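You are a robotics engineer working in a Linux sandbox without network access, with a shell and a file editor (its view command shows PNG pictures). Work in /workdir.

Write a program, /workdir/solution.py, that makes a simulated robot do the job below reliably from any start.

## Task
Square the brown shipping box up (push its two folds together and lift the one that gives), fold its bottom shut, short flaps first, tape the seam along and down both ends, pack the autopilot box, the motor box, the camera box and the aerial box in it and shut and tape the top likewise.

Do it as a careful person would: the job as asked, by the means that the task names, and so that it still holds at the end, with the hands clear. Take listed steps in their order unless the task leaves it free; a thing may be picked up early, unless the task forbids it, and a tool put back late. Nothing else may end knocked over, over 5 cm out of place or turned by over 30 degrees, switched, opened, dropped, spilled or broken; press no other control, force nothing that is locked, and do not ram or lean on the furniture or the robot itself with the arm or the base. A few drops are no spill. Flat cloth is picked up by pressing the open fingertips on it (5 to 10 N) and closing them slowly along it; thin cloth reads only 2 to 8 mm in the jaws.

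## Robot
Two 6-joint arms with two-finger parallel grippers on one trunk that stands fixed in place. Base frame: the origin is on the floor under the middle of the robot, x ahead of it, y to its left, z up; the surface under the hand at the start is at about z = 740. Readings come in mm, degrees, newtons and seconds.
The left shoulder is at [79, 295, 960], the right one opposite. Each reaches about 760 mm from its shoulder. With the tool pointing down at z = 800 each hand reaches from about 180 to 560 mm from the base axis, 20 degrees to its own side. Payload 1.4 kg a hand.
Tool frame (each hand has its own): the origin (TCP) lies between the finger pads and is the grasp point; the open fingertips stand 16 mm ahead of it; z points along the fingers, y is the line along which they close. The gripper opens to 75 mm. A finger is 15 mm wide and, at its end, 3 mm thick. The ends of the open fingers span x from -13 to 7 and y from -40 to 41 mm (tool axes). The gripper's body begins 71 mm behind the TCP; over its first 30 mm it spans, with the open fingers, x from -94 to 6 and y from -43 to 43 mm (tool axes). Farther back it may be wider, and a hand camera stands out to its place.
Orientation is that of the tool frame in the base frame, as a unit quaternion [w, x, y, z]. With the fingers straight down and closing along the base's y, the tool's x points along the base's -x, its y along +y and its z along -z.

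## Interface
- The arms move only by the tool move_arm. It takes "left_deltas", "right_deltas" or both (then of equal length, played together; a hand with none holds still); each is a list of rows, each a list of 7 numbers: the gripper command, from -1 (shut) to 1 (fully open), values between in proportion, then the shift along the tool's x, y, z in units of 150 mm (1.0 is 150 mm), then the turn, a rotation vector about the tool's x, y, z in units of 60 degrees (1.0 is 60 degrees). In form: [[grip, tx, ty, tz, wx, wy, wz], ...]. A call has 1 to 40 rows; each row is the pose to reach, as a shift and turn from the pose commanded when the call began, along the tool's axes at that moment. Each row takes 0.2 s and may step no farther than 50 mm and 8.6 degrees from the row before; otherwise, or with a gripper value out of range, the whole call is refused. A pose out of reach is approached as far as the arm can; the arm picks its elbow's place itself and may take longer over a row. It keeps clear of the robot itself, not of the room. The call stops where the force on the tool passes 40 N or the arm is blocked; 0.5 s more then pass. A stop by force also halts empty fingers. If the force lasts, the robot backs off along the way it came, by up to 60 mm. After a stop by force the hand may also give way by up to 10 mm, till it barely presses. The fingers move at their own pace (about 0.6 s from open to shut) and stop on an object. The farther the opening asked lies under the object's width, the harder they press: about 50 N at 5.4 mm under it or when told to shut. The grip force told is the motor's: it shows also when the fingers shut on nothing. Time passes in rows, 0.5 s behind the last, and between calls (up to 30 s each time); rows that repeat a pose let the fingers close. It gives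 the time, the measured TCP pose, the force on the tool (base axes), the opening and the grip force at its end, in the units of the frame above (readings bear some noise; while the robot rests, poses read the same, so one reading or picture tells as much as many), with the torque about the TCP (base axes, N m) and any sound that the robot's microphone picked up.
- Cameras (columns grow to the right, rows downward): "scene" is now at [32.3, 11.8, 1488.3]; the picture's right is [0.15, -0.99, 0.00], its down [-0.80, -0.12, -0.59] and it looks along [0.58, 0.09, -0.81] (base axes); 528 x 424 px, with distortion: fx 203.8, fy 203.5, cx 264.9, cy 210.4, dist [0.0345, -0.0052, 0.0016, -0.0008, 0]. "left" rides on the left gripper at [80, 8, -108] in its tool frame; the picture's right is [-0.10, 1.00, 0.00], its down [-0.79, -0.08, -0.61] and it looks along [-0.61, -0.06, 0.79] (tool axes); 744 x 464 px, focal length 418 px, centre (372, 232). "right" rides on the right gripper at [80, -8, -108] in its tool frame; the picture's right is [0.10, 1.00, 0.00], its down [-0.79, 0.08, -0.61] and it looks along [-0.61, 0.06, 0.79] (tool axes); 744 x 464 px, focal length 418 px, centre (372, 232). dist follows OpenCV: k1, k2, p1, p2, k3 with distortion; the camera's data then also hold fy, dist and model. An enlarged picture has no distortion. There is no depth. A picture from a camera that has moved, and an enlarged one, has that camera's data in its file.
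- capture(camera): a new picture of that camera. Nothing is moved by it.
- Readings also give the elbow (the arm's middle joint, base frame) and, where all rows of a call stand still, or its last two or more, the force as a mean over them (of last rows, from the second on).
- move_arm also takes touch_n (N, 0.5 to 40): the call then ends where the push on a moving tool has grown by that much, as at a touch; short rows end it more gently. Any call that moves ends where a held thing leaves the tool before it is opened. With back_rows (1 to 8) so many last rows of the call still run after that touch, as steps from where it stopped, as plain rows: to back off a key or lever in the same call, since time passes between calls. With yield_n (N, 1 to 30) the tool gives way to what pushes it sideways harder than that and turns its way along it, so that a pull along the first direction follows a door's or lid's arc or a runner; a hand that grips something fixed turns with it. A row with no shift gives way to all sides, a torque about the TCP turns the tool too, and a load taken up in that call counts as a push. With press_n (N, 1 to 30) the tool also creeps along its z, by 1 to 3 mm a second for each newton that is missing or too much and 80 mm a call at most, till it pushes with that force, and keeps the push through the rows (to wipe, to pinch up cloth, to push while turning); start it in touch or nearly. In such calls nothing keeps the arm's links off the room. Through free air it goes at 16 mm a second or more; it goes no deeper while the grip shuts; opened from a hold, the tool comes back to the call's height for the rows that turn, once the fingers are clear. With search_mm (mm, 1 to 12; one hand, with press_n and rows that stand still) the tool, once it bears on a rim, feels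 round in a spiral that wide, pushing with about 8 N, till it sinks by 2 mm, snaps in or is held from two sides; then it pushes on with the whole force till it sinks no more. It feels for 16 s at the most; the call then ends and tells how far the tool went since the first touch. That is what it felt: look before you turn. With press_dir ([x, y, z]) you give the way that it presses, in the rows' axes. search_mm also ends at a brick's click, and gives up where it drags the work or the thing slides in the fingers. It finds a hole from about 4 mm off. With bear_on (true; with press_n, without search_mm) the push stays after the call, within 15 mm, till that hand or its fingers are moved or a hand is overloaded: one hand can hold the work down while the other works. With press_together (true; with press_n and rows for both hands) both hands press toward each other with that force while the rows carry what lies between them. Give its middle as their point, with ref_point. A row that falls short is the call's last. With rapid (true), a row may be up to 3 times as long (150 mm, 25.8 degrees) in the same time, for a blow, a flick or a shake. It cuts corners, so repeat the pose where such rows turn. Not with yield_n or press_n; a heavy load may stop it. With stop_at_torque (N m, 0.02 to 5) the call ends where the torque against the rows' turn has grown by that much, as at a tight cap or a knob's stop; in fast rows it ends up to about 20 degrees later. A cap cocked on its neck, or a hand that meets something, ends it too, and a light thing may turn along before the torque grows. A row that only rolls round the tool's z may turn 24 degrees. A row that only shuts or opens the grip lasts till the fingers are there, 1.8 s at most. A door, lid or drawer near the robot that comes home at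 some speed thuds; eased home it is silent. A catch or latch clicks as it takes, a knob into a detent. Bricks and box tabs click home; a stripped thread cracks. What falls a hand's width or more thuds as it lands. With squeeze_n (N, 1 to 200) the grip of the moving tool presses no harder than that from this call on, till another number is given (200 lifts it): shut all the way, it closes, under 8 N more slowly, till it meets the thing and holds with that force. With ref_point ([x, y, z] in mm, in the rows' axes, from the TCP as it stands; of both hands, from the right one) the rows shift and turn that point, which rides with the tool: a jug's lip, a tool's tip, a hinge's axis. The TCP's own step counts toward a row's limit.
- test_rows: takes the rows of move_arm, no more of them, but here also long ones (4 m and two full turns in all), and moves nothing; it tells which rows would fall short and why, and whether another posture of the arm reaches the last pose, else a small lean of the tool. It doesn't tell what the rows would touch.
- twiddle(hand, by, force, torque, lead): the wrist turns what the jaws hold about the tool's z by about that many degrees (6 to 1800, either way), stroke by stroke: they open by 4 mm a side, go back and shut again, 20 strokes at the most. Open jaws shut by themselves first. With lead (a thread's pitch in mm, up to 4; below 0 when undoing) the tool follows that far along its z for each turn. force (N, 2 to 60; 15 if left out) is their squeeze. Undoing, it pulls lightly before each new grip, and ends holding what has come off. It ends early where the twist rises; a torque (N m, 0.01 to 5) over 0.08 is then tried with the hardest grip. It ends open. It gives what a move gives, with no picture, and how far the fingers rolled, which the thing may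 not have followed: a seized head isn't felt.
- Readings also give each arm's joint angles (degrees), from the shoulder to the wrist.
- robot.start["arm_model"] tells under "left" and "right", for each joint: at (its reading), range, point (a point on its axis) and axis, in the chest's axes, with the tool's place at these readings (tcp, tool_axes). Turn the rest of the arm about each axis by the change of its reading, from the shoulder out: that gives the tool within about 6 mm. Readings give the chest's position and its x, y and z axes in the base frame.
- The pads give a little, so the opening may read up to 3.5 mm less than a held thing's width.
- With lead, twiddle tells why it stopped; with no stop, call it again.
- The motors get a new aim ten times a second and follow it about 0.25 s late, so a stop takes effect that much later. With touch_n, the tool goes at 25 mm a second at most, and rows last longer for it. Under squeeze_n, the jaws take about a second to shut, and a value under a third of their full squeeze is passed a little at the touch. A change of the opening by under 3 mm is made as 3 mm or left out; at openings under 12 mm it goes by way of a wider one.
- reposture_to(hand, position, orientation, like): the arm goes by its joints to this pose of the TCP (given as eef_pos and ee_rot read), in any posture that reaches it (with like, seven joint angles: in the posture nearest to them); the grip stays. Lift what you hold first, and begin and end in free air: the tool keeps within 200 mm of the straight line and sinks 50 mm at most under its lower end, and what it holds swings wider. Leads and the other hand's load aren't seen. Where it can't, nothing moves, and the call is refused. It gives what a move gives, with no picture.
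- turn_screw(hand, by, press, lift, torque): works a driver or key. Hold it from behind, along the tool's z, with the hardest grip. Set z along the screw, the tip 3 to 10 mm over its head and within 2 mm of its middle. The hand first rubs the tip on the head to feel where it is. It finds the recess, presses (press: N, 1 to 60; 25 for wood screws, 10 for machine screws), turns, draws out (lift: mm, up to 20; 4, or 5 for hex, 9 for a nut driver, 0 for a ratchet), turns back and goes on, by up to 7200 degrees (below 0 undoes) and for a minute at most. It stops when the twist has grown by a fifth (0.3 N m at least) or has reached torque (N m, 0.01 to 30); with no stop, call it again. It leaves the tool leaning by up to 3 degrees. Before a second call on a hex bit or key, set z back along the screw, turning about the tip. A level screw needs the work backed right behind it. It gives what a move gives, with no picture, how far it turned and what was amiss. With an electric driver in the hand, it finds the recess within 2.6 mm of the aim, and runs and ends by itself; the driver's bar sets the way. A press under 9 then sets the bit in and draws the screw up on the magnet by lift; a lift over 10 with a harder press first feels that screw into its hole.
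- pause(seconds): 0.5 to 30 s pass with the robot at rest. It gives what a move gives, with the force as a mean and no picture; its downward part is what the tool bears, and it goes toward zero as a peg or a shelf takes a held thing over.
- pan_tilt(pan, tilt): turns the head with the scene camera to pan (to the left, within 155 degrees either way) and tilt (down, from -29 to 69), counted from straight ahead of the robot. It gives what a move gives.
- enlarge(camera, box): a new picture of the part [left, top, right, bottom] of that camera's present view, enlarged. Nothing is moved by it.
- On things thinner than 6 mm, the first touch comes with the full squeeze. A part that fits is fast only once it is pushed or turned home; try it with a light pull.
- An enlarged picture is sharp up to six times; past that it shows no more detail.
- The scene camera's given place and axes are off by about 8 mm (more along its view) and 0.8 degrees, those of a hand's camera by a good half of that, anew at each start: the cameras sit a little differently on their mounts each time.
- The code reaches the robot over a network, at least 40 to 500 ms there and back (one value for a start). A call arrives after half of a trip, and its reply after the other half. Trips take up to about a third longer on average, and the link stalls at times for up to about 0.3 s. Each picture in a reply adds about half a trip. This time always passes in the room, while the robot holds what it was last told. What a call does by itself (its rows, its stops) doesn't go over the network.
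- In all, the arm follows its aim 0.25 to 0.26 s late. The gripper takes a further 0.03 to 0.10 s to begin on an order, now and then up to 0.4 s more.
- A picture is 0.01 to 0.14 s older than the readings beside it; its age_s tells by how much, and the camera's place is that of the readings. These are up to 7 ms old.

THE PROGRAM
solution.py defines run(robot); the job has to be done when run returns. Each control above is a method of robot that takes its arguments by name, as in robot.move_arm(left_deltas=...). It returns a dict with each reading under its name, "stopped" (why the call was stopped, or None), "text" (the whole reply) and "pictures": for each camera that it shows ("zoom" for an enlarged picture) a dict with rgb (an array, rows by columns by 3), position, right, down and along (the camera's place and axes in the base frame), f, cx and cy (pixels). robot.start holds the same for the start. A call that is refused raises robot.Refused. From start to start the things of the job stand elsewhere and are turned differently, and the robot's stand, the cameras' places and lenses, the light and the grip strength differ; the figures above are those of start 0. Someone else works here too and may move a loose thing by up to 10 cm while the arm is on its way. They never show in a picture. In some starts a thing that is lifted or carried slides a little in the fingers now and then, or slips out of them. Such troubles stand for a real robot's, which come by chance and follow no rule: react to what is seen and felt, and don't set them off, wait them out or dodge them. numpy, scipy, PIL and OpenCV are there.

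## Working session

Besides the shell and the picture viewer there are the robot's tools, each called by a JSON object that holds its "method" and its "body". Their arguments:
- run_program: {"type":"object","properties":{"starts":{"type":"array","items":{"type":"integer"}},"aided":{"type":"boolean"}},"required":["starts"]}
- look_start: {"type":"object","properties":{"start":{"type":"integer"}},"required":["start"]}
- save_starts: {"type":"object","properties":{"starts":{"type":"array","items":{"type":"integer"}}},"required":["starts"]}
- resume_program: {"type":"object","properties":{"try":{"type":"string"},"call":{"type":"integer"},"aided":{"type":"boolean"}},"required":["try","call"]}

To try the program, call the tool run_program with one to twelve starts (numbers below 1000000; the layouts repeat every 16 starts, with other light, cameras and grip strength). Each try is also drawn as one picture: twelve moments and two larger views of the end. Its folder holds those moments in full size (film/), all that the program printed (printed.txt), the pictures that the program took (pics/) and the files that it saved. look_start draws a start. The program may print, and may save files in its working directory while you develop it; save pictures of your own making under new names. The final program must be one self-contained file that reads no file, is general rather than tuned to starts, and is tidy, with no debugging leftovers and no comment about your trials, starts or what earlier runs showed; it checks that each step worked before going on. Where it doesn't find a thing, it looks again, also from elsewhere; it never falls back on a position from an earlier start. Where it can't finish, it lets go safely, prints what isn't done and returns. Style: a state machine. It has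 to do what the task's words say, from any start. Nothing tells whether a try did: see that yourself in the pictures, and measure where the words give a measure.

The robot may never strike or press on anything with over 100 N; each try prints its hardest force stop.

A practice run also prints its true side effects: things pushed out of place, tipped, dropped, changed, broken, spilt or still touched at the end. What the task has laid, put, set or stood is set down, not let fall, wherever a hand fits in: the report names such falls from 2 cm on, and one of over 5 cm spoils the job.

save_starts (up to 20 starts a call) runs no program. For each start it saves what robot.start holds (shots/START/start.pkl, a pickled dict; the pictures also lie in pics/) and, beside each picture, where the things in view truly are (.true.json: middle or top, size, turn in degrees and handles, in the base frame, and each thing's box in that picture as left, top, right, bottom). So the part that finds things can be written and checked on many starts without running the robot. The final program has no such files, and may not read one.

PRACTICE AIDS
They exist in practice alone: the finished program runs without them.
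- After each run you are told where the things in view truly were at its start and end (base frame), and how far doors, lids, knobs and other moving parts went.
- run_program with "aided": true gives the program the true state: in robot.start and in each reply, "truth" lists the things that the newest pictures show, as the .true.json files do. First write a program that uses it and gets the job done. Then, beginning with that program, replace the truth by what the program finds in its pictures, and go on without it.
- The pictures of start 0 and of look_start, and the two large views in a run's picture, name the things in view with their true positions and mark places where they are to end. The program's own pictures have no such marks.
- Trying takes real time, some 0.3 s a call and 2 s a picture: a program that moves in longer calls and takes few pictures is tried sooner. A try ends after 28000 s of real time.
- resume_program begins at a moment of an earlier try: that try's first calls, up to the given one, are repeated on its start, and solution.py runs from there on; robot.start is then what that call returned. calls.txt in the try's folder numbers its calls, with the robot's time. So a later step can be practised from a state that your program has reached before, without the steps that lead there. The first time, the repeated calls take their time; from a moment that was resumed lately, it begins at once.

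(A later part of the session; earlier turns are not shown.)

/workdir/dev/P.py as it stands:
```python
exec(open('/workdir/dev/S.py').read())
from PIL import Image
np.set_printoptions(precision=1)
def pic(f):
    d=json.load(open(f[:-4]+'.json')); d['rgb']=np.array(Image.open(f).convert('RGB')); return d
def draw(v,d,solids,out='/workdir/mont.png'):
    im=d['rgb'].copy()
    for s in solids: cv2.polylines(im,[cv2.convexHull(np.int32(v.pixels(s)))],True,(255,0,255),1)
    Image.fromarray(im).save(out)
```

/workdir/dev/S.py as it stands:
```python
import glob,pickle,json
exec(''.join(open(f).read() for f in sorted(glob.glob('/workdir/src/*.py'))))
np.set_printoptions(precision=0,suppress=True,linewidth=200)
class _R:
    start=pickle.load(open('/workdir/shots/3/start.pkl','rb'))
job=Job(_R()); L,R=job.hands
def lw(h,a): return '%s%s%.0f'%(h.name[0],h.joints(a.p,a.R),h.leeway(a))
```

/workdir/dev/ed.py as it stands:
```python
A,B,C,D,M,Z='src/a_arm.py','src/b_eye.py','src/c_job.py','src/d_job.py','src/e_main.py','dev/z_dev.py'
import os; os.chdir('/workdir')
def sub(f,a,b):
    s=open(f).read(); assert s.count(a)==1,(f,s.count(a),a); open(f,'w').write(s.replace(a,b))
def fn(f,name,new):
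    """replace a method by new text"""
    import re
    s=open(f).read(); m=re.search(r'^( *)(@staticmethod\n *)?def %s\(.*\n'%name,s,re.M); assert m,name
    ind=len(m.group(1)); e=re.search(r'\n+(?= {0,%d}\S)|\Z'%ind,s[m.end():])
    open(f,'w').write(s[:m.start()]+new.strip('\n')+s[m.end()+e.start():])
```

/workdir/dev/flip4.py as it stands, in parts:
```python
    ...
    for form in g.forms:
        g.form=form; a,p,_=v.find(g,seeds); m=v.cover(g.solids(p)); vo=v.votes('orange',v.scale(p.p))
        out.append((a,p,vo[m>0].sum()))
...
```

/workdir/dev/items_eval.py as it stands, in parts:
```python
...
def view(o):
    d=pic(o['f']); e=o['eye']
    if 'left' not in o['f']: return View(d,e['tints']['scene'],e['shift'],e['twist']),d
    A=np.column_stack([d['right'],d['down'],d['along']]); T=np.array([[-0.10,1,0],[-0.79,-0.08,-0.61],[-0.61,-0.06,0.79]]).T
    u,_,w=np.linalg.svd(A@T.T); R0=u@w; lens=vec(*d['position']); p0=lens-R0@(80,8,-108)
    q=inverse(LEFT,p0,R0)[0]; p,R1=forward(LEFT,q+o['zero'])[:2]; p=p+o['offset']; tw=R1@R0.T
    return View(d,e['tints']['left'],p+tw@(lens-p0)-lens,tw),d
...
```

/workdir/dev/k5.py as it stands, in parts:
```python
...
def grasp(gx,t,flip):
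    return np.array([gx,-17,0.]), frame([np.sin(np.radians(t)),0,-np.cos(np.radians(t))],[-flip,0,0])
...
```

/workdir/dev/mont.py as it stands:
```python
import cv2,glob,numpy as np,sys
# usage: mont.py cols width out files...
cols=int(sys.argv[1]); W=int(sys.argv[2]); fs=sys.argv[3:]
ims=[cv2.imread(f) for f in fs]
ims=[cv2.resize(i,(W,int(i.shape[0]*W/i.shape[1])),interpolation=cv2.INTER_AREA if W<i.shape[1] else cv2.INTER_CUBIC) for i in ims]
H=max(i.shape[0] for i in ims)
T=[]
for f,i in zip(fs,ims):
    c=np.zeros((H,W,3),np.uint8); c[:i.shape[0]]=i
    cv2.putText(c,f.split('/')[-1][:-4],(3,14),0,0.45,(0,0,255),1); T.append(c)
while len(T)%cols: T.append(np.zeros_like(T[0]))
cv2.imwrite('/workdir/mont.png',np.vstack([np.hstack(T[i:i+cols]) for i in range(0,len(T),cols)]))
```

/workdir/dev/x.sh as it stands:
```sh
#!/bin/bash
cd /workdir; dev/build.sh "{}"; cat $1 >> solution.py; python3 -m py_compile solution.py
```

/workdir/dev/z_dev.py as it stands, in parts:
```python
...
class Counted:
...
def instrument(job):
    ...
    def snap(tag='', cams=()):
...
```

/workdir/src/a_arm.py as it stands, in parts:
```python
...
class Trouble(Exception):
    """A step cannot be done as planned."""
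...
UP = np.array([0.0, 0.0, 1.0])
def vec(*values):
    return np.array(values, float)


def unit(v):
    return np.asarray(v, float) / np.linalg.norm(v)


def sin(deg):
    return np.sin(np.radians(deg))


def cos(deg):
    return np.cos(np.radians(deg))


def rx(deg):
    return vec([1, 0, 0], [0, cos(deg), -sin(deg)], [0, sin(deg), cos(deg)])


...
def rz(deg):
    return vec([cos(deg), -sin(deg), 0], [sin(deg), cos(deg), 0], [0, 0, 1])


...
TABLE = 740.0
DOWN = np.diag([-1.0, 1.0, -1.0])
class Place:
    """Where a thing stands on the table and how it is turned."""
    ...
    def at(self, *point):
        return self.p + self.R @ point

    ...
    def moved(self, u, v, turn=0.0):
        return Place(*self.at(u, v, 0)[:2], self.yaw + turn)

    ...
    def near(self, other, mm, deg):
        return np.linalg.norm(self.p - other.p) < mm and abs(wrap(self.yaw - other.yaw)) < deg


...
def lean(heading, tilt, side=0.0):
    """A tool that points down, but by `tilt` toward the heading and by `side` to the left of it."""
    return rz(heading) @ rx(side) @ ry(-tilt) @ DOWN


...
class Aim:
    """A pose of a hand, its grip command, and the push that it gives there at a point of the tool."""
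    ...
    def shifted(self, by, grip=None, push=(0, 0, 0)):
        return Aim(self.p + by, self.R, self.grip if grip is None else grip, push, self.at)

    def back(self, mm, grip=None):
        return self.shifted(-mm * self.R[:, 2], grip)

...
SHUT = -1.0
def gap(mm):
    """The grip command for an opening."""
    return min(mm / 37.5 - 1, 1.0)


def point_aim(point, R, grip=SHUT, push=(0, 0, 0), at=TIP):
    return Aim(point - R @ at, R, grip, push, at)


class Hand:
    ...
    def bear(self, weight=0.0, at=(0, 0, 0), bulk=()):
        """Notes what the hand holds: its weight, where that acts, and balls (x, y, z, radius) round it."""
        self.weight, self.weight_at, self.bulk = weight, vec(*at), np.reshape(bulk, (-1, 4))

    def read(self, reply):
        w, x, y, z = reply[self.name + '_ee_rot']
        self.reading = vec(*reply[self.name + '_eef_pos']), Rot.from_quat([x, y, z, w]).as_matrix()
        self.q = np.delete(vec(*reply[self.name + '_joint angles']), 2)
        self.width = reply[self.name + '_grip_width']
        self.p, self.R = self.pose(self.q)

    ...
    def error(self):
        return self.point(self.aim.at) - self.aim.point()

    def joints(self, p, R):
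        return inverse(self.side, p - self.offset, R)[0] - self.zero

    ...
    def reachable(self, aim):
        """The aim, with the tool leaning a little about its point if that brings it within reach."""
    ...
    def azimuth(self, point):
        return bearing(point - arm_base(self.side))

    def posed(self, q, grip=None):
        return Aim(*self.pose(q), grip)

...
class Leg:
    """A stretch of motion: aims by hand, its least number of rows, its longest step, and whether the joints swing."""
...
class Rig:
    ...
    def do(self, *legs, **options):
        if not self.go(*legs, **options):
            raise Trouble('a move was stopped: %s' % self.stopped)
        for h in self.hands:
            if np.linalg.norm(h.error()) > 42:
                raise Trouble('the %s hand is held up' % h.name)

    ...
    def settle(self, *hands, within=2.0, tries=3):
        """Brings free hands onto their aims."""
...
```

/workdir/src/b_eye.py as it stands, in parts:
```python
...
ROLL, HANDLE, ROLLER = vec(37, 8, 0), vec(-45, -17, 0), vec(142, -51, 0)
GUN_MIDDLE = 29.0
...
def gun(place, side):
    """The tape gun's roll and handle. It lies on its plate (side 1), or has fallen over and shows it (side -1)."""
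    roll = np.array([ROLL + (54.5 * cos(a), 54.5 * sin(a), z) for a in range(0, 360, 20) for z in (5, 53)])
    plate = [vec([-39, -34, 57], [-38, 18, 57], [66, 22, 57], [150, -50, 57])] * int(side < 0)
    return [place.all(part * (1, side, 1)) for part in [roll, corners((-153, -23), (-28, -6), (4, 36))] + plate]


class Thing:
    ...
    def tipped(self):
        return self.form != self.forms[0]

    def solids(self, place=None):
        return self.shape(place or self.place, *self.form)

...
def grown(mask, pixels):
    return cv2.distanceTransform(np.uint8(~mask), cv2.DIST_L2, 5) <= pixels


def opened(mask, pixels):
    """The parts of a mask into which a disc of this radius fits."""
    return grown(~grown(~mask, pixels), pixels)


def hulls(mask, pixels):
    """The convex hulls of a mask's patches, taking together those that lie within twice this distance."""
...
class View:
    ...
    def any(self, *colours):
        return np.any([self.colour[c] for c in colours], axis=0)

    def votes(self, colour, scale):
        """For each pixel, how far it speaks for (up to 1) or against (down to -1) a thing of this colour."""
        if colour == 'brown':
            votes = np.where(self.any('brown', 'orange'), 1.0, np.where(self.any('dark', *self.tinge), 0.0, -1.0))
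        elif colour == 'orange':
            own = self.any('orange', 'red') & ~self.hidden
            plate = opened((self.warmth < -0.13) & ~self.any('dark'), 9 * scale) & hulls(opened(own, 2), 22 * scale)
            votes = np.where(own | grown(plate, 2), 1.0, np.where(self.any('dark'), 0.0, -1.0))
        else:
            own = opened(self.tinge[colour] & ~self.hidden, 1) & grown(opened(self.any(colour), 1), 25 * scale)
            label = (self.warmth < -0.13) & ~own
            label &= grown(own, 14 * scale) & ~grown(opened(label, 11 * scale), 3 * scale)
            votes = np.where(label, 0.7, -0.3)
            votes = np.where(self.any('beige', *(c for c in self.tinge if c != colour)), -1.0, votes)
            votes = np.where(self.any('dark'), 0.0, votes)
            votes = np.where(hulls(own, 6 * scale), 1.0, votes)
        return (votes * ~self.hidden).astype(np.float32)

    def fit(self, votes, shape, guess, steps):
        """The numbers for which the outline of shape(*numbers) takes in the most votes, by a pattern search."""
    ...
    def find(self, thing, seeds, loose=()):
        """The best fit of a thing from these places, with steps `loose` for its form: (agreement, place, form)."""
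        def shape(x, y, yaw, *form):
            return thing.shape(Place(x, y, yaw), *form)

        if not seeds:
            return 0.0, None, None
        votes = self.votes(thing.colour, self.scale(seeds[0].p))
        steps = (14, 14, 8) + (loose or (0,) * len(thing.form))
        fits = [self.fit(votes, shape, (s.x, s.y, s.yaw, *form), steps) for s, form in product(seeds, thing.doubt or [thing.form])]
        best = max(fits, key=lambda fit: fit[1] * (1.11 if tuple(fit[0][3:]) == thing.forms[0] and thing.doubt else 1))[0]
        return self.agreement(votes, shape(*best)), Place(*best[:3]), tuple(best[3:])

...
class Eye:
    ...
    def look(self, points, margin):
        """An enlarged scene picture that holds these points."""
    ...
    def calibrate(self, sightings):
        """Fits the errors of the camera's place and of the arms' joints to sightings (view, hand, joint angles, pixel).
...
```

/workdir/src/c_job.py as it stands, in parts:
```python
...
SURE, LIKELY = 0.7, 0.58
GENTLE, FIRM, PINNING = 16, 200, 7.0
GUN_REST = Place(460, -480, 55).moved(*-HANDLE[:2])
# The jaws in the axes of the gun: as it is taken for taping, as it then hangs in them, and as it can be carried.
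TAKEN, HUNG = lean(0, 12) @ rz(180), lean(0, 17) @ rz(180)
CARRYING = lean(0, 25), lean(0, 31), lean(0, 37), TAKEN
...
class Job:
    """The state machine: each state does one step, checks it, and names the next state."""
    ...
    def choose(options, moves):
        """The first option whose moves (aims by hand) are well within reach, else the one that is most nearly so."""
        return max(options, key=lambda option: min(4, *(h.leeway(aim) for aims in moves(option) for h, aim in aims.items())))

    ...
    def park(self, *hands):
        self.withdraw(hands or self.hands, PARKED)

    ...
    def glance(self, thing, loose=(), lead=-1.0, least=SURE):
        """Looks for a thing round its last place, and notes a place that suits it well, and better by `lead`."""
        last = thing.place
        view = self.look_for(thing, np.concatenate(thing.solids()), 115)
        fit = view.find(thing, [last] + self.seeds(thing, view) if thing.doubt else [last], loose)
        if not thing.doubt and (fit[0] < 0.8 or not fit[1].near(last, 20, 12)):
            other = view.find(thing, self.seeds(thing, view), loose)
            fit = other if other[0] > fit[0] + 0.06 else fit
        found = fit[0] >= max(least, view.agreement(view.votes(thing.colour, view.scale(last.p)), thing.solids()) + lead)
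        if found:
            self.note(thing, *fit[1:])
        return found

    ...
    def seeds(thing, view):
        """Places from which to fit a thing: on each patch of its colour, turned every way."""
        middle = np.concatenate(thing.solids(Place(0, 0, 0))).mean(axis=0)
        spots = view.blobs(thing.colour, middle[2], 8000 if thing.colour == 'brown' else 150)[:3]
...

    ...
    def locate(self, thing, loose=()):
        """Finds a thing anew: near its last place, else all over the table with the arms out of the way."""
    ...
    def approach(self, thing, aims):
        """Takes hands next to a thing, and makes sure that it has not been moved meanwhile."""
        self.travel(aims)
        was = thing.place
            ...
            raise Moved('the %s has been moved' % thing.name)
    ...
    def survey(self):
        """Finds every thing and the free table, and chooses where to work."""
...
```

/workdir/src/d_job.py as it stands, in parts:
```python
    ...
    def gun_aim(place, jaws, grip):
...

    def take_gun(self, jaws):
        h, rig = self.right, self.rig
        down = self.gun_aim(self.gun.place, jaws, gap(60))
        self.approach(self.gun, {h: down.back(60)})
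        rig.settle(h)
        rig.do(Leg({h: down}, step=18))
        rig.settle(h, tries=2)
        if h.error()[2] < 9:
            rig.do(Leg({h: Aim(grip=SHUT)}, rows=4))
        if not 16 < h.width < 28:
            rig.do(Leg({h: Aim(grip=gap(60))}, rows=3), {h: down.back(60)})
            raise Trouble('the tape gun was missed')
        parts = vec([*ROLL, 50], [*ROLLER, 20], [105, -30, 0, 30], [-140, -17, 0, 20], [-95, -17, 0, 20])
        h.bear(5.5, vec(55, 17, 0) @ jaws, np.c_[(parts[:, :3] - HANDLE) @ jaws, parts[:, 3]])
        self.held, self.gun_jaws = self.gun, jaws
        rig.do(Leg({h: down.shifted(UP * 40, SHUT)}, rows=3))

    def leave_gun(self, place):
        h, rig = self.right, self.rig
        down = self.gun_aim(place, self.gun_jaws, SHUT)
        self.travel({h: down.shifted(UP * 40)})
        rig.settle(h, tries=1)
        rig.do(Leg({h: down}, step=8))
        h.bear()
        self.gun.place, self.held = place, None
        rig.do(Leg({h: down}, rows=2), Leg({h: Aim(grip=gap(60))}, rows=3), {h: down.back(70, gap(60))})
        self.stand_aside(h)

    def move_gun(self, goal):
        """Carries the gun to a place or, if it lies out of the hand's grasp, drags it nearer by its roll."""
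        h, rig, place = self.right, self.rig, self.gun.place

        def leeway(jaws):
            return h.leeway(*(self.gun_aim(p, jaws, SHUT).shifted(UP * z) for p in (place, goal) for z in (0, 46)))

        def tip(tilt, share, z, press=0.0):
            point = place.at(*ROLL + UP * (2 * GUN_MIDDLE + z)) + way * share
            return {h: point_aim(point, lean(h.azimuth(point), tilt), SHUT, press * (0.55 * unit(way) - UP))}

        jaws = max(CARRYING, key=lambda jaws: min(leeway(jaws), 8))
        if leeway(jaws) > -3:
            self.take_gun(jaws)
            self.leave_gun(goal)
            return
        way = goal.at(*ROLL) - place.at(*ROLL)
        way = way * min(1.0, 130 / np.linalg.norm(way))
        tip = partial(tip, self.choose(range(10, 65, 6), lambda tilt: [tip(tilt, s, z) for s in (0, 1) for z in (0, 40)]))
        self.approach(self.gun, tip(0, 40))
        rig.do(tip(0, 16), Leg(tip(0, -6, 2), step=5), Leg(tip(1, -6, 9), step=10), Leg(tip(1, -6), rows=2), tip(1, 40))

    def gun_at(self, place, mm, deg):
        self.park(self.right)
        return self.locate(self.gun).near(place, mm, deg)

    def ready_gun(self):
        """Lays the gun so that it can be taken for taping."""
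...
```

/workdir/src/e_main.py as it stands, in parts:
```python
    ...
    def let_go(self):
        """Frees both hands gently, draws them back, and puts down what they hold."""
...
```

```bash
cd /workdir; python3 - <<'E'
exec(open('/workdir/dev/ed.py').read())
sub(B,'''    def votes(self, colour, scale):
        """For each pixel, how far it speaks for (up to 1) or against (down to -1) a thing of this colour."""
        if colour == 'brown':''','''    def votes(self, thing, place):
        """For each pixel, how far it speaks for (up to 1) or against (down to -1) a thing near this place."""
        colour, scale = thing.colour, self.scale(place.p)
        if colour == 'brown':''')
sub(B,'''            plate = opened((self.warmth < -0.13) & ~self.any('dark'), 9 * scale) & hulls(opened(own, 2), 22 * scale)
            votes = np.where(own | grown(plate, 2), 1.0, np.where(self.any('dark'), 0.0, -1.0))
''','''            if thing.doubt or thing.tipped():
                plate = opened((self.warmth < -0.13) & ~self.any('dark'), 9 * scale)
                own |= grown(plate & hulls(opened(own, 2), 35 * scale), 2)
            votes = np.where(own, 1.0, np.where(self.any('dark'), 0.0, -1.0))
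''')
sub(B,"votes = self.votes(thing.colour, self.scale(seeds[0].p))","votes, flat = self.votes(thing, seeds[0]), thing.forms[0] if thing.shape is cuboid else None")
sub(B,"fit[1] * (1.11 if tuple(fit[0][3:]) == thing.forms[0] and thing.doubt else 1))[0]","fit[1] * (1.11 if tuple(fit[0][3:]) == flat else 1))[0]")
sub(C,"view.votes(thing.colour, view.scale(last.p))","view.votes(thing, last)")
sub(C,'''GUN_REST = Place(460, -480, 55).moved(*-HANDLE[:2])
''','''GUN_REST, GUN_RIGHTED = Place(460, -480, 55).moved(*-HANDLE[:2]), Place(425, -555, 65)
''')
sub(C,"GENTLE, FIRM, PINNING = 16, 200, 7.0","GENTLE, LOOSE, FIRM, PINNING = 16, 20, 200, 7.0")
s=open(D).read()
a=s.index('    def take_gun'); b=s.index('    def leave_gun')
s=s[:a]+'''    def grip_gun(self, down, squeeze):
        h, rig = self.right, self.rig
        self.approach(self.gun, {h: down.back(60)})
        self.gun.doubt = self.gun.forms
        rig.settle(h)
        rig.do(Leg({h: down}, step=18))
        rig.settle(h, tries=2)
        if h.error()[2] < 9:
            rig.do(Leg({h: Aim(grip=SHUT)}, rows=4 if squeeze == FIRM else 7), squeeze_n=squeeze)
        if not 16 < h.width < 28:
            rig.do(Leg({h: Aim(grip=gap(60))}, rows=3), {h: down.back(60)})
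            raise Trouble('the tape gun was missed')

    def take_gun(self, jaws):
        h, down = self.right, self.gun_aim(self.gun.place, jaws, gap(60))
        self.grip_gun(down, FIRM)
        parts = vec([*ROLL, 50], [*ROLLER, 20], [105, -30, 0, 30], [-140, -17, 0, 20], [-95, -17, 0, 20])
        h.bear(5.5, vec(55, 17, 0) @ jaws, np.c_[(parts[:, :3] - HANDLE) @ jaws, parts[:, 3]])
        self.held, self.gun_jaws = self.gun, jaws
        self.rig.do(Leg({h: down.shifted(UP * 40, SHUT)}, rows=3))

'''+s[b:]
a=s.index('    def move_gun'); b=s.index('    def gun_at')
s=s[:a]+'''    def carry_gun(self, goal):
        """Carries the gun to a place. Tells whether it lay within the hand's grasp."""
        def leeway(jaws):
            return self.right.leeway(*(self.gun_aim(p, jaws, SHUT).shifted(UP * z) for p in (self.gun.place, goal) for z in (0, 46)))

        jaws = max(CARRYING, key=lambda jaws: min(leeway(jaws), 8))
        if leeway(jaws) < -3:
            return False
        self.take_gun(jaws)
        self.leave_gun(goal)
        return True

    def right_gun(self):
        """Lifts the overturned gun by the end of its handle till it hangs in the loose jaws, and lays it on its other side.

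        Tells whether it lay within the hand's grasp."""
        h, rig, place, side, length = self.right, self.rig, self.gun.place, self.gun.form[0], 272.0

        def raised(tilt, roll, up, grip=SHUT):
            return Aim(place.at(-120 + up / 4, -17 * side, 24 + up), lean(place.yaw, tilt) @ rz(roll), grip)

        def lowered(angle, spare=0.0, grip=SHUT):
            turn = GUN_RIGHTED.R @ rx(15 * sin(angle))
            end = turn @ (-length * cos(angle), 0, length * sin(angle) + 22 * cos(angle) + spare)
            return Aim(GUN_RIGHTED.at(length - 120, 0, 0) + end, turn @ DOWN @ rz(roll + 180), grip)

        tilt, roll = self.choose(product((0, 12, 24, 36), (0, 180)), lambda jaws: [{h: raised(*jaws, up)} for up in (0, 110)])
        if h.leeway(raised(tilt, roll, 0), raised(tilt, roll, 110)) < 0:
            return False
        self.grip_gun(raised(tilt, roll, 0, gap(60)), LOOSE)
        try:
            h.bear(2.7)
            rig.do(Leg({h: raised(tilt, roll, 110)}, step=20))
            snap('raised')
            h.bear(5.5)
            hanging = h.reachable(lowered(90, 20))
            rig.do(Leg({h: h.posed(np.r_[h.joints(hanging.p, hanging.R)[:5], np.clip(h.q[5], -90, 90)])}, step=20, swing=True))
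            snap('up')
            rig.do(Leg({h: hanging}, swing=True))
            snap('hang')
            h.bear(2.7)
            rig.do(*(Leg({h: lowered(angle)}, step=20) for angle in (80, 65, 50, 35, 20, 8)), Leg({h: lowered(0)}, step=8))
            snap('laid')
        finally:
            h.bear()
        self.gun.place, self.gun.form = GUN_RIGHTED, (-side,)
        rig.do(Leg({h: lowered(0)}, rows=2), Leg({h: Aim(grip=gap(60))}, rows=3), {h: lowered(0, 70, gap(60))}, squeeze_n=FIRM)
        return True

    def drag_gun(self):
        """Drags the gun nearer under a fingertip on its roll."""
        h, roll = self.right, self.gun.solids()[0].mean(axis=0) + UP * GUN_MIDDLE
        way = (GUN_RIGHTED.at(*ROLL + (40, 0, 0)) - roll) * (1, 1, 0)
        way = way * min(1.0, 130 / np.linalg.norm(way))

        def tip(tilt, share, z, press=0.0):
            point = roll + UP * z + way * share
            return {h: point_aim(point, lean(h.azimuth(point), tilt), SHUT, press * (0.55 * unit(way) - UP))}

        tip = partial(tip, self.choose(range(10, 65, 6), lambda tilt: [tip(tilt, s, z) for s in (0, 1) for z in (0, 40)]))
        self.approach(self.gun, tip(0, 40))
        self.rig.do(tip(0, 16), Leg(tip(0, -6, 2), step=3), Leg(tip(1, -6, 9), step=10), Leg(tip(1, -6), rows=2), tip(1, 40))

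    def move_gun(self, goal):
        if not (self.right_gun() if self.gun.tipped() else self.carry_gun(goal)):
            self.drag_gun()

'''+s[b:]
open(D,'w').write(s)
sub(D,"return self.locate(self.gun).near(place, mm, deg)","return self.locate(self.gun).near(place, mm, deg) and not self.gun.tipped()")
E
sed -i "s/g.form=form; a,p,_=v.find(g,seeds); m=v.cover(g.solids(p)); vo=v.votes('orange',v.scale(p.p))/g.form=form; g.doubt=(form,); a,p,_=v.find(g,seeds); m=v.cover(g.solids(p)); vo=v.votes(g,p)/" dev/flip4.py; python3 dev/flip4.py | awk '{print $1,$3,$4,$5,$6,$7,$8,$9,$12}' | (head -7; sort -k2 -r | head -4); grep -n "votes(" dev/*.py | grep -v flip | cut -c1-120
python3 - <<'E'
exec(open('/workdir/dev/S.py').read())
length=272
for G in (Place(425,-555,65),Place(420,-520,65),Place(410,-530,72)):
  for sd in (15,-15):
    def lowered(angle, spare, roll):
        turn = G.R @ rx(sd * sin(angle))
        end = turn @ (-length * cos(angle), 0, length * sin(angle) + 22 * cos(angle) + spare)
        return Aim(G.at(length - 120, 0, 0) + end, turn @ DOWN @ rz(roll + 180), -1)
    for roll in (0,180):
        print(sd,roll,lowered(90,20,0).p,lw(R,lowered(90,20,roll)),[int(R.leeway(lowered(a,0,roll))) for a in (80,65,50,35,20,0)])
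E
```

```text
096_start415/640 1.21 0.75(535 -448 36) 0.88(531 -448 54) 9179
096_start415/746 1.22 0.77(597 -414 39) 0.89(594 -413 58) 13071
095_start311/2245 1.19 0.76(636 -559 38) 0.88(633 -557 57) 7235
095_start311/2270 1.25 0.73(635 -522 -8) 0.88(633 -518 10) 6644
081_start19/474 1.15 0.77(682 -587 48) 0.87(678 -587 66) 7972
096_start415/642 1.20 0.75(535 -448 36) 0.88(531 -447 54) 8541
095_start311/2247 1.10 0.80(634 -557 34) 0.86(635 -555 57) 7756
dev/items_eval.py:19:        votes=v.votes(it.colour,v.scale(t.p))
dev/items_show.py:6:    a,p,_=v.find(it,[t]); votes=v.votes(it.colour,v.scale(t.p))
dev/pnp.py:8:    votes=[v.votes(c,v.scale(P.mean(0))) for c,P in zip(cols,pts)]
dev/v1.py:14:    c=load(f); v=View(c,tb); votes=v.card_votes(); t=time.time()
15 0 [ 558. -449. 1022.] r[-22.  62.  14. 119.  89.  93.]-31 [-29, -27, -22, -16, -7, 6]
15 180 [ 558. -449. 1022.] r[-13.  62.  14. 118.  87. -78.]-30 [-28, -27, -23, -17, 5, 8]
-15 0 [ 421. -385. 1022.] r[-19.   7.  89.  69.  91.  95.]19 [23, 21, 17, 13, 10, 6]
-15 180 [ 421. -385. 1022.] r[ -5.  12.  84.  70.  95. -70.]18 [21, 22, 19, 13, 9, 8]
15 0 [ 553. -414. 1022.] r[-19.  61.  14. 119.  88.  96.]-31 [-30, -28, -23, -17, 4, 12]
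15 180 [ 553. -414. 1022.] r[-10.  62.  14. 118.  86. -75.]-30 [-29, -28, -24, -6, 10, 11]
-15 0 [ 416. -350. 1022.] r[-14.   4.  93.  69.  93. 101.]17 [23, 25, 22, 19, 15, 12]
-15 180 [ 416. -350. 1022.] r[  1.  11.  85.  71.  97. -64.]17 [22, 25, 23, 16, 12, 11]
15 0 [ 529. -409. 1022.] r[-18.  60.  14. 120.  90.  90.]-32 [-30, -28, -23, -16, 2, 8]
15 180 [ 529. -409. 1022.] r[ -9.  61.  14. 120.  88. -81.]-32 [-30, -29, -24, -5, 6, 3]
-15 0 [ 385. -362. 1022.] r[-19.  -1.  98.  68.  90.  89.]20 [23, 24, 20, 16, 12, 8]
-15 180 [ 385. -362. 1022.] r[ -1.   2.  95.  69.  94. -74.]19 [23, 22, 12, 6, 3, 3]
```

```bash
cd /workdir; sed -i 's/turn = GUN_RIGHTED.R @ rx(15 \* sin(angle))/turn = GUN_RIGHTED.R @ rx(-11 * sin(angle))/' src/d_job.py; cat > dev/x97.py <<'E'
def run(robot):
    job = Job(Counted(robot)); instrument(job); h, rig = job.right, job.rig
    def snap2(tag='', cams=()):
        job.eye.look(np.array([h.p, h.p * (1, 1, 0) + UP * TABLE]), 200)
        g = DEV['truth'].get('red tape gun', {})
        log('   snap #%d' % DEV['n'], tag, {k: g.get(k) for k in ('centre', 'yaw', 'tilt', 'foot_top_z', 'handles')}, 'tcp', np.round(h.p), 'w', h.width, 'Fg', DEV['reply'].get('right_grasp_force'))
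    globals()['snap'] = snap2
    job.calibrate(); job.survey()
    for k in range(7):
        try:
            if k < 2 and not job.gun.tipped():
                job.park(h); job.locate(job.gun)
                if not job.gun.tipped():
                    if not job.right_gun(): job.move_gun(GUN_REST)
                    continue
            if job.ready_gun() == 'swivel': break
        except Trouble as e:
            log('!!', e); job.let_go()
E
dev/x.sh dev/x97.py
```

```text
(no output)
```

{"method": "run_program", "body": {"starts": [0,3], "aided": true}}

```text
start 0: the program ran to its end; ended at 81 s after 85 calls; force stops 0; side effects: none; picture: runs/097_start0/film.png
truly, at the start (base frame, mm): brown shipping box middle [480.0, -45.0, 742.0], turned -90.0 degrees; autopilot box middle [521.0, 154.0, 755.0], turned -159.0 degrees; brown shipping box inside top [435.0, -45.0, 818.0], turned -90.0 degrees; motor box middle [712.0, 251.0, 760.0], turned 121.0 degrees; camera box middle [673.0, 111.0, 757.0], turned 44.0 degrees; aerial box middle [602.0, 276.0, 755.0], turned -121.0 degrees; brown shipping box front bottom flap middle [391.0, -45.0, 742.0], turned to 0.0 degrees (shut 90.0, open 0.0); brown shipping box left bottom flap middle [395.0, -10.0, 748.0], turned to 0.0 degrees (shut 90.0, open 0.0); brown shipping box back bottom flap middle [391.0, -195.0, 751.0], turned to 0.0 degrees (shut 90.0, open 0.0); brown shipping box left wall middle [480.0, -10.0, 748.0], turned to 2.0 degrees (shut 90.0, open 0.0); brown shipping box back wall middle [480.0, -195.0, 751.0], turned to 178.0 degrees (shut 90.0, open 0.0); brown shipping box front top flap middle [569.0, -45.0, 742.0], turned to 0.0 degrees (shut 90.0, open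 0.0); brown shipping box left top flap middle [565.0, -10.0, 748.0], turned to 0.0 degrees (shut 90.0, open 0.0); brown shipping box back top flap middle [569.0, -195.0, 751.0], turned to 0.0 degrees (shut 90.0, open 0.0)
truly, at the end (base frame, mm): brown shipping box middle [480.0, -45.0, 742.0], turned -90.0 degrees; autopilot box middle [521.0, 154.0, 755.0], turned -159.0 degrees; brown shipping box inside top [435.0, -45.0, 818.0], turned -90.0 degrees; motor box middle [712.0, 251.0, 760.0], turned 121.0 degrees; camera box middle [673.0, 111.0, 757.0], turned 44.0 degrees; aerial box middle [602.0, 276.0, 755.0], turned -121.0 degrees
truly, parts that move: brown shipping box front bottom flap turns from 90 (shut) to 0 (open) degrees: 0 at the start, 0 to 0 on the way, 0 at the end; brown shipping box left bottom flap turns from 90 (shut) to 0 (open) degrees: 0 at the start, 0 to 0 on the way, 0 at the end; brown shipping box back bottom flap turns from 90 (shut) to 0 (open) degrees: 0 at the start, 0 to 0 on the way, 0 at the end; brown shipping box left wall turns from 90 (shut) to 0 (open) degrees: 2 at the start, 2 to 2 on the way, 2 at the end; brown shipping box back wall turns from 90 (shut) to 0 (open) degrees: 178 at the start, 178 to 178 on the way, 178 at the end; brown shipping box front top flap turns from 90 (shut) to 0 (open) degrees: 0 at the start, 0 to 0 on the way, 0 at the end; brown shipping box left top flap turns from 90 (shut) to 0 (open) degrees: 0 at the start, 0 to 0 on the way, 0 at the end; brown shipping box back top flap turns from 90 (shut) to 0 (open) degrees: 0 at the start, 0 to 0 on the way, 0 at the end

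start 3: the program ran to its end; ended at 107 s after 89 calls; force stops 0; side effects: spares gun on the floor; picture: runs/097_start3/film.png
truly, at the start (base frame, mm): brown shipping box middle [433.0, -64.0, 742.0], turned -90.0 degrees; autopilot box middle [334.0, 151.0, 755.0], turned 113.0 degrees; brown shipping box inside top [389.0, -64.0, 818.0], turned -90.0 degrees; motor box middle [576.0, 230.0, 760.0], turned 79.0 degrees; camera box middle [478.0, 144.0, 757.0], turned 5.0 degrees; aerial box middle [615.0, 132.0, 755.0], turned -86.0 degrees; brown shipping box front bottom flap middle [344.0, -64.0, 742.0], turned to 0.0 degrees (shut 90.0, open 0.0); brown shipping box left bottom flap middle [348.0, -29.0, 748.0], turned to 0.0 degrees (shut 90.0, open 0.0); brown shipping box back bottom flap middle [344.0, -214.0, 751.0], turned to 0.0 degrees (shut 90.0, open 0.0); brown shipping box left wall middle [433.0, -29.0, 748.0], turned to 2.0 degrees (shut 90.0, open 0.0); brown shipping box back wall middle [433.0, -214.0, 751.0], turned to 178.0 degrees (shut 90.0, open 0.0); brown shipping box left top flap middle [518.0, -29.0, 748.0], turned to 0.0 degrees (shut 90.0, open 0.0); brown shipping box front top flap middle [522.0, -64.0, 742.0], turned to 0.0 degrees (shut 90.0, open 0.0); brown shipping box back top flap middle [522.0, -214.0, 751.0], turned to 0.0 degrees (shut 90.0, open 0.0)
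truly, at the end (base frame, mm): brown shipping box middle [433.0, -64.0, 742.0], turned -90.0 degrees; autopilot box middle [334.0, 151.0, 755.0], turned 113.0 degrees; brown shipping box inside top [389.0, -64.0, 818.0], turned -90.0 degrees; motor box middle [576.0, 230.0, 760.0], turned 79.0 degrees; camera box middle [478.0, 144.0, 757.0], turned 5.0 degrees; aerial box middle [615.0, 132.0, 755.0], turned -86.0 degrees
truly, parts that move: brown shipping box front bottom flap turns from 90 (shut) to 0 (open) degrees: 0 at the start, 0 to 0 on the way, 0 at the end; brown shipping box left bottom flap turns from 90 (shut) to 0 (open) degrees: 0 at the start, 0 to 0 on the way, 0 at the end; brown shipping box back bottom flap turns from 90 (shut) to 0 (open) degrees: 0 at the start, 0 to 0 on the way, 0 at the end; brown shipping box left wall turns from 90 (shut) to 0 (open) degrees: 2 at the start, 2 to 2 on the way, 2 at the end; brown shipping box back wall turns from 90 (shut) to 0 (open) degrees: 178 at the start, 178 to 178 on the way, 178 at the end; brown shipping box left top flap turns from 90 (shut) to 0 (open) degrees: 0 at the start, 0 to 0 on the way, 0 at the end; brown shipping box front top flap turns from 90 (shut) to 0 (open) degrees: 0 at the start, 0 to 0 on the way, 0 at the end; brown shipping box back top flap turns from 90 (shut) to 0 (open) degrees: 0 at the start, 0 to 0 on the way, 0 at the end
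```

```bash
cd /workdir; for s in 0 3; do echo == $s; grep -v "tip #\|calibrate\|cal \|withdraw" runs/097_start$s/log.txt | tail -n +7 | cut -c1-230 | head -32; done; python3 dev/mont.py 5 360 $(ls runs/097_start3/pics/*zoom.png | sort -V | tail -n +25 | head -10) $(ls runs/097_start0/pics/*zoom.png | sort -V | tail -n +25| head -10)
```

```text
== 0
 see #37 aerial ok [0.96] (603 276 59) err(1 0 0) 
 see #40 tape ok [0.86] (532 -470 7) 
 .grip_gun:1667 #41 t36 R[414 -501 807] e[0 0 -1] r0 F[-4 2 0] w60 
 see #42 tape NO [0.84] (532 -470 7) err(3 3 2) 
 .grip_gun:1670 #43 t37 R[414 -500 748] e[-1 1 0] r0 F[0 0 1] w60 
 .grip_gun:1673 #44 t41 R[414 -501 746] e[-1 0 -2] r1 F[-1 0 1] w22 
 .right_gun:1729 #45 t43 R[439 -500 855] e[-3 -3 -3] r1 F[2 -1 -4] w22 
 snap #46 raised {'centre': [547.0, -471.0, 828.0], 'yaw': 7.0, 'tilt': 25, 'foot_top_z': [736.0, 919.0], 'handles': [[465.0, -498.0, 867.0]]} tcp [439 -500 871] w 21.8 Fg None
 .right_gun:1733 #47 t46 R[375 -448 1006] e[-5 -5 2] r2 F[4 -1 -2] w22 
 snap #48 up {'centre': [419.0, -434.0, 913.0], 'yaw': -9.0, 'tilt': 73, 'foot_top_z': [752.0, 1074.0], 'handles': [[393.0, -446.0, 1004.0]]} tcp [372 -447 1022] w 21.9 Fg None
 .right_gun:1735 #49 t50 R[438 -391 1010] e[-4 4 -1] r1 F[5 -2 -2] w22 
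 snap #50 hang {'centre': [454.0, -433.0, 916.0], 'yaw': -53.0, 'tilt': 85, 'foot_top_z': [752.0, 1081.0], 'handles': [[427.0, -411.0, 1005.0]]} tcp [435 -390 1026] w 21.9 Fg None
 .right_gun:1738 #51 t56 R[434 -679 883] e[0 0 0] r0 F[2 -2 5] w22 STOP stopped in row 27 (right hand): the arm was blocked; the commanded pose is now the measured one
!! a move was stopped: stopped in row 27 (right hand): the arm was blocked; the commanded pose is now the measured one
== let_go #51 t56
 .relax:2003 #52 t57 L[159 503 977] e[0 0 0] r0 F[1 0 0] w0 R[434 -679 883] e[0 -1 0] r0 F[1 -1 5] w22 
 .let_go:2028 #53 t59 R[437 -683 886] e[3 -5 3] r1 F[2 -1 4] w44 
 .draw_back:2011 #54 t60 R[417 -674 928] e[-3 -1 -18] r2 F[1 0 -1] w44 !thud, thud 
 see #56 tape NO [0.0] (532 -470 7) 
!! the tape gun is not to be seen
== let_go #59 t64
 .relax:2003 #60 t66 L[160 503 977] e[0 0 0] r0 F[-1 -1 0] w0 R[86 -517 971] e[-1 -1 0] r0 F[1 -2 2] w44 
== ready_gun #60 t66
 see #62 tape NO [0.0] (532 -470 7) 
!! Trouble the tape gun is not to be seen [('ready_gun', 1770), ('gun_at', 1766), ('locate', 1015)]
!! the tape gun is not to be seen
== let_go #64 t68
 .relax:2003 #65 t69 L[160 504 977] e[0 -1 0] r0 F[0 -1 0] w0 R[88 -515 975] e[0 0 0] r0 F[1 0 -1] w44 
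== ready_gun #65 t69
 see #67 tape NO [0.0] (532 -470 7) 
!! Trouble the tape gun is not to be seen [('ready_gun', 1770), ('gun_at', 1766), ('locate', 1015)]
!! the tape gun is not to be seen
== 3
 see #37 aerial ok [0.94] (617 132 96) err(2 0 2) 
 see #40 tape ok [0.86] (529 -442 6) 
 .grip_gun:1667 #41 t46 R[412 -468 809] e[1 2 1] r0 F[-3 1 1] w60 
 see #42 tape NO [0.84] (529 -442 6) err(4 1 2) 
 .grip_gun:1670 #45 t50 R[409 -471 748] e[-2 -1 0] r0 F[0 1 0] w60 
 .grip_gun:1673 #48 t57 R[410 -471 746] e[-1 -1 -2] r0 F[0 1 1] w22 
 .right_gun:1729 #49 t59 R[434 -471 853] e[-5 -3 -5] r2 F[-4 1 -4] w22 
 snap #50 raised {'centre': [544.0, -449.0, 827.0], 'yaw': 3.0, 'tilt': 25, 'foot_top_z': [737.0, 918.0], 'handles': [[460.0, -471.0, 866.0]]} tcp [434 -471 869] w 21.8 Fg None
 .right_gun:1733 #51 t62 R[375 -442 1005] e[-5 -1 1] r2 F[2 -1 -4] w22 
 snap #52 up {'centre': [412.0, -433.0, 910.0], 'yaw': -21.0, 'tilt': 78, 'foot_top_z': [748.0, 1071.0], 'handles': [[393.0, -442.0, 1002.0]]} tcp [372 -440 1021] w 21.8 Fg None
 .right_gun:1735 #53 t66 R[437 -391 1011] e[-4 4 0] r1 F[-3 1 -6] w22 
 snap #54 hang {'centre': [461.0, -427.0, 917.0], 'yaw': -29.0, 'tilt': 90, 'foot_top_z': [755.0, 1080.0], 'handles': [[431.0, -411.0, 1006.0]]} tcp [435 -390 1026] w 21.8 Fg None
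 .right_gun:1738 #55 t73 R[455 -728 874] e[0 0 0] r0 F[0 -2 3] w29 STOP stopped in row 27 (right hand): the arm was blocked; the commanded pose is now the measured one
!! a move was stopped: stopped in row 27 (right hand): the arm was blocked; the commanded pose is now the measured one
== let_go #55 t73
 .relax:2003 #56 t75 L[168 499 975] e[0 0 0] r0 F[0 0 -1] w0 R[456 -729 878] e[1 -2 3] r2 F[0 -1 1] w25 
 .let_go:2028 #57 t77 R[447 -722 871] e[-8 5 -4] r3 F[1 0 1] w47 !thud 
 .draw_back:2011 #58 t78 R[429 -709 922] e[-7 6 -11] r4 F[2 -2 -1] w47 
 see #61 tape NO [0.0] (529 -442 6) 
!! the tape gun is not to be seen
== let_go #63 t84
 .relax:2003 #64 t86 L[170 501 975] e[0 0 0] r0 F[0 1 0] w0 R[68 -537 979] e[-1 0 0] r0 F[0 -2 1] w47 
== ready_gun #64 t86
 see #66 tape NO [0.0] (529 -442 6) 
!! Trouble the tape gun is not to be seen [('ready_gun', 1770), ('gun_at', 1766), ('locate', 1015)]
!! the tape gun is not to be seen
== let_go #68 t88
 .relax:2003 #69 t90 L[170 500 975] e[0 0 0] r0 F[-1 0 0] w0 R[70 -539 979] e[0 0 0] r0 F[0 -1 2] w47 
== ready_gun #69 t90
 see #71 tape NO [0.0] (529 -442 6) 
!! Trouble the tape gun is not to be seen [('ready_gun', 1770), ('gun_at', 1766), ('locate', 1015)]
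!! the tape gun is not to be seen
```

View /workdir/mont.png

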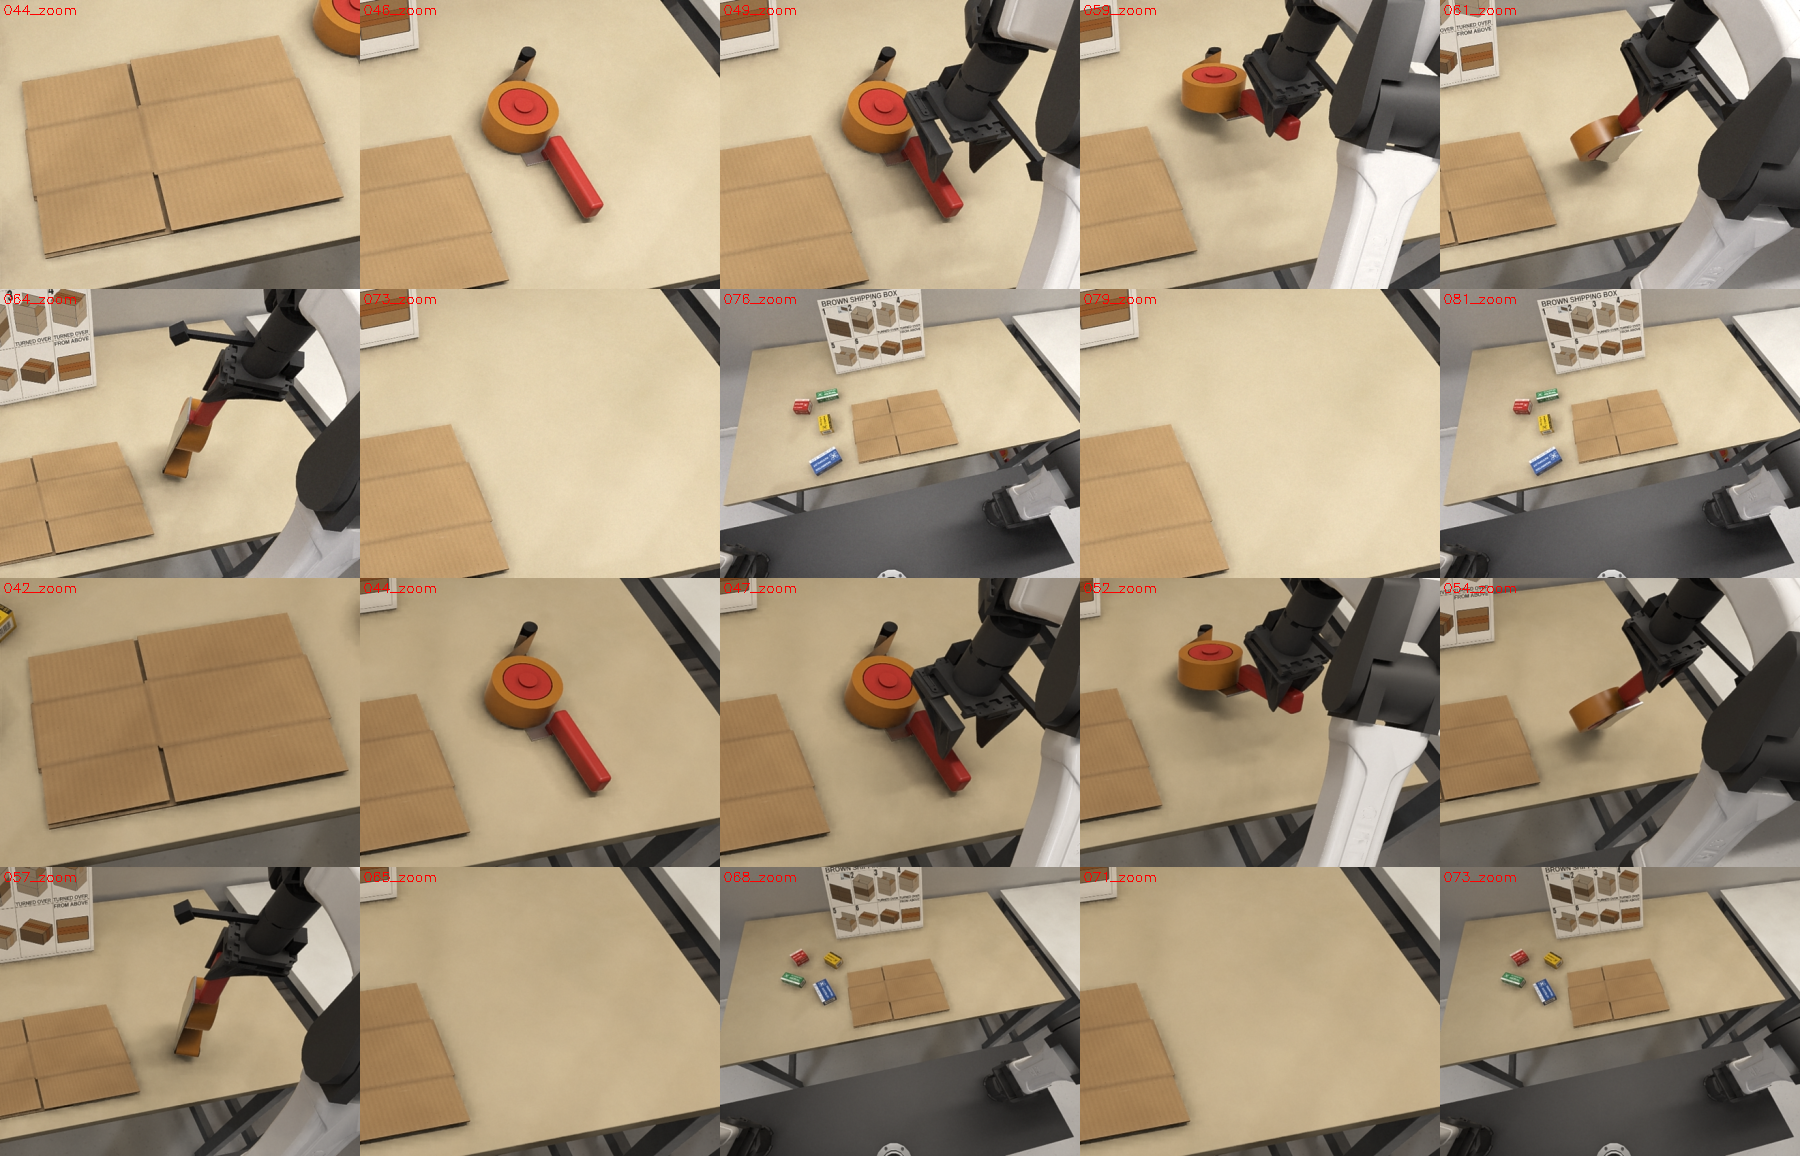

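```bash
cd /workdir; python3 - <<'E'
exec(open('/workdir/dev/S.py').read())
length=272
for G in (Place(425,-555,65),Place(430,-520,72),Place(420,-520,65)):
  for sd in (-11,-15):
    def lowered(angle, spare, roll,tilt):
        turn = G.R @ rx(sd * sin(angle))
        end = turn @ (-length * cos(angle), 0, length * sin(angle) + 22 * cos(angle) + spare)
        return Aim(G.at(length - 120, 0, 0) + end, turn @ lean(0,tilt) @ rz(roll + 180), -1)
    for roll in (0,180):
        print(sd,roll,lowered(76,38,0,0).p,lw(R,lowered(76,38,roll,-12)),lw(R,lowered(76,38,roll,22)),[int(R.leeway(lowered(a,0,roll,22*sin(a)))) for a in (76,65,50,35,20,0)],lowered(0,0,0,0).p,int(R.leeway(lowered(0,70,roll,0))))
E
```

```text
-11 0 [ 410. -453. 1042.] r[-25.  16.  71.  82. 102.  90.]6 r[-40.  21.  73.  82.  66.  74.]6 [14, 11, 10, 7, 5, 6] [ 374. -664.  762.] 4
-11 180 [ 410. -453. 1042.] r[-11.  20.  71.  82. 104. -76.]6 r[-27.  17.  71.  82.  68. -92.]6 [14, 12, 11, 8, 7, 8] [ 374. -664.  762.] 8
-15 0 [ 391. -444. 1037.] r[-25.   7.  84.  74. 102.  90.]14 r[-41.  13.  85.  75.  65.  73.]13 [21, 18, 13, 9, 7, 6] [ 374. -664.  762.] 4
-15 180 [ 391. -444. 1037.] r[-10.  11.  84.  74. 105. -75.]14 r[-27.   8.  84.  75.  67. -92.]13 [21, 18, 10, 7, 6, 8] [ 374. -664.  762.] 8
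-11 0 [ 403. -420. 1042.] r[-21.  12.  77.  80. 101.  87.]8 r[-36.  18.  76.  83.  66.  70.]5 [13, 11, 10, 8, 7, 7] [ 393. -634.  762.] 5
-11 180 [ 403. -420. 1042.] r[ -6.  14.  78.  80. 104. -78.]8 r[-23.  13.  76.  83.  67. -96.]5 [14, 12, 8, 4, 4, 5] [ 393. -634.  762.] 5
-15 0 [ 383. -414. 1037.] r[-21.   3.  89.  73. 101.  87.]15 r[-38.  11.  87.  76.  64.  69.]12 [20, 17, 14, 10, 8, 7] [ 393. -634.  762.] 5
-15 180 [ 383. -414. 1037.] r[ -5.   6.  90.  73. 105. -77.]15 r[-24.   4.  88.  76.  67. -96.]12 [20, 14, 7, 4, 3, 5] [ 393. -634.  762.] 5
-11 0 [ 405. -418. 1042.] r[-20.  12.  76.  82. 103.  95.]6 r[-36.  14.  82.  78.  66.  78.]10 [18, 15, 15, 13, 12, 12] [ 369. -629.  762.] 10
-11 180 [ 405. -418. 1042.] r[ -6.  18.  74.  83. 105. -70.]5 r[-22.  11.  78.  79.  69. -87.]9 [17, 16, 15, 11, 9, 11] [ 369. -629.  762.] 11
-15 0 [ 386. -409. 1037.] r[-19.   4.  88.  75. 103.  96.]13 r[-37.   7.  92.  72.  66.  77.]16 [24, 21, 19, 15, 13, 12] [ 369. -629.  762.] 10
-15 180 [ 386. -409. 1037.] r[ -4.  10.  85.  76. 106. -69.]12 r[-22.   3.  90.  72.  69. -87.]16 [24, 22, 14, 10, 9, 11] [ 369. -629.  762.] 11
```

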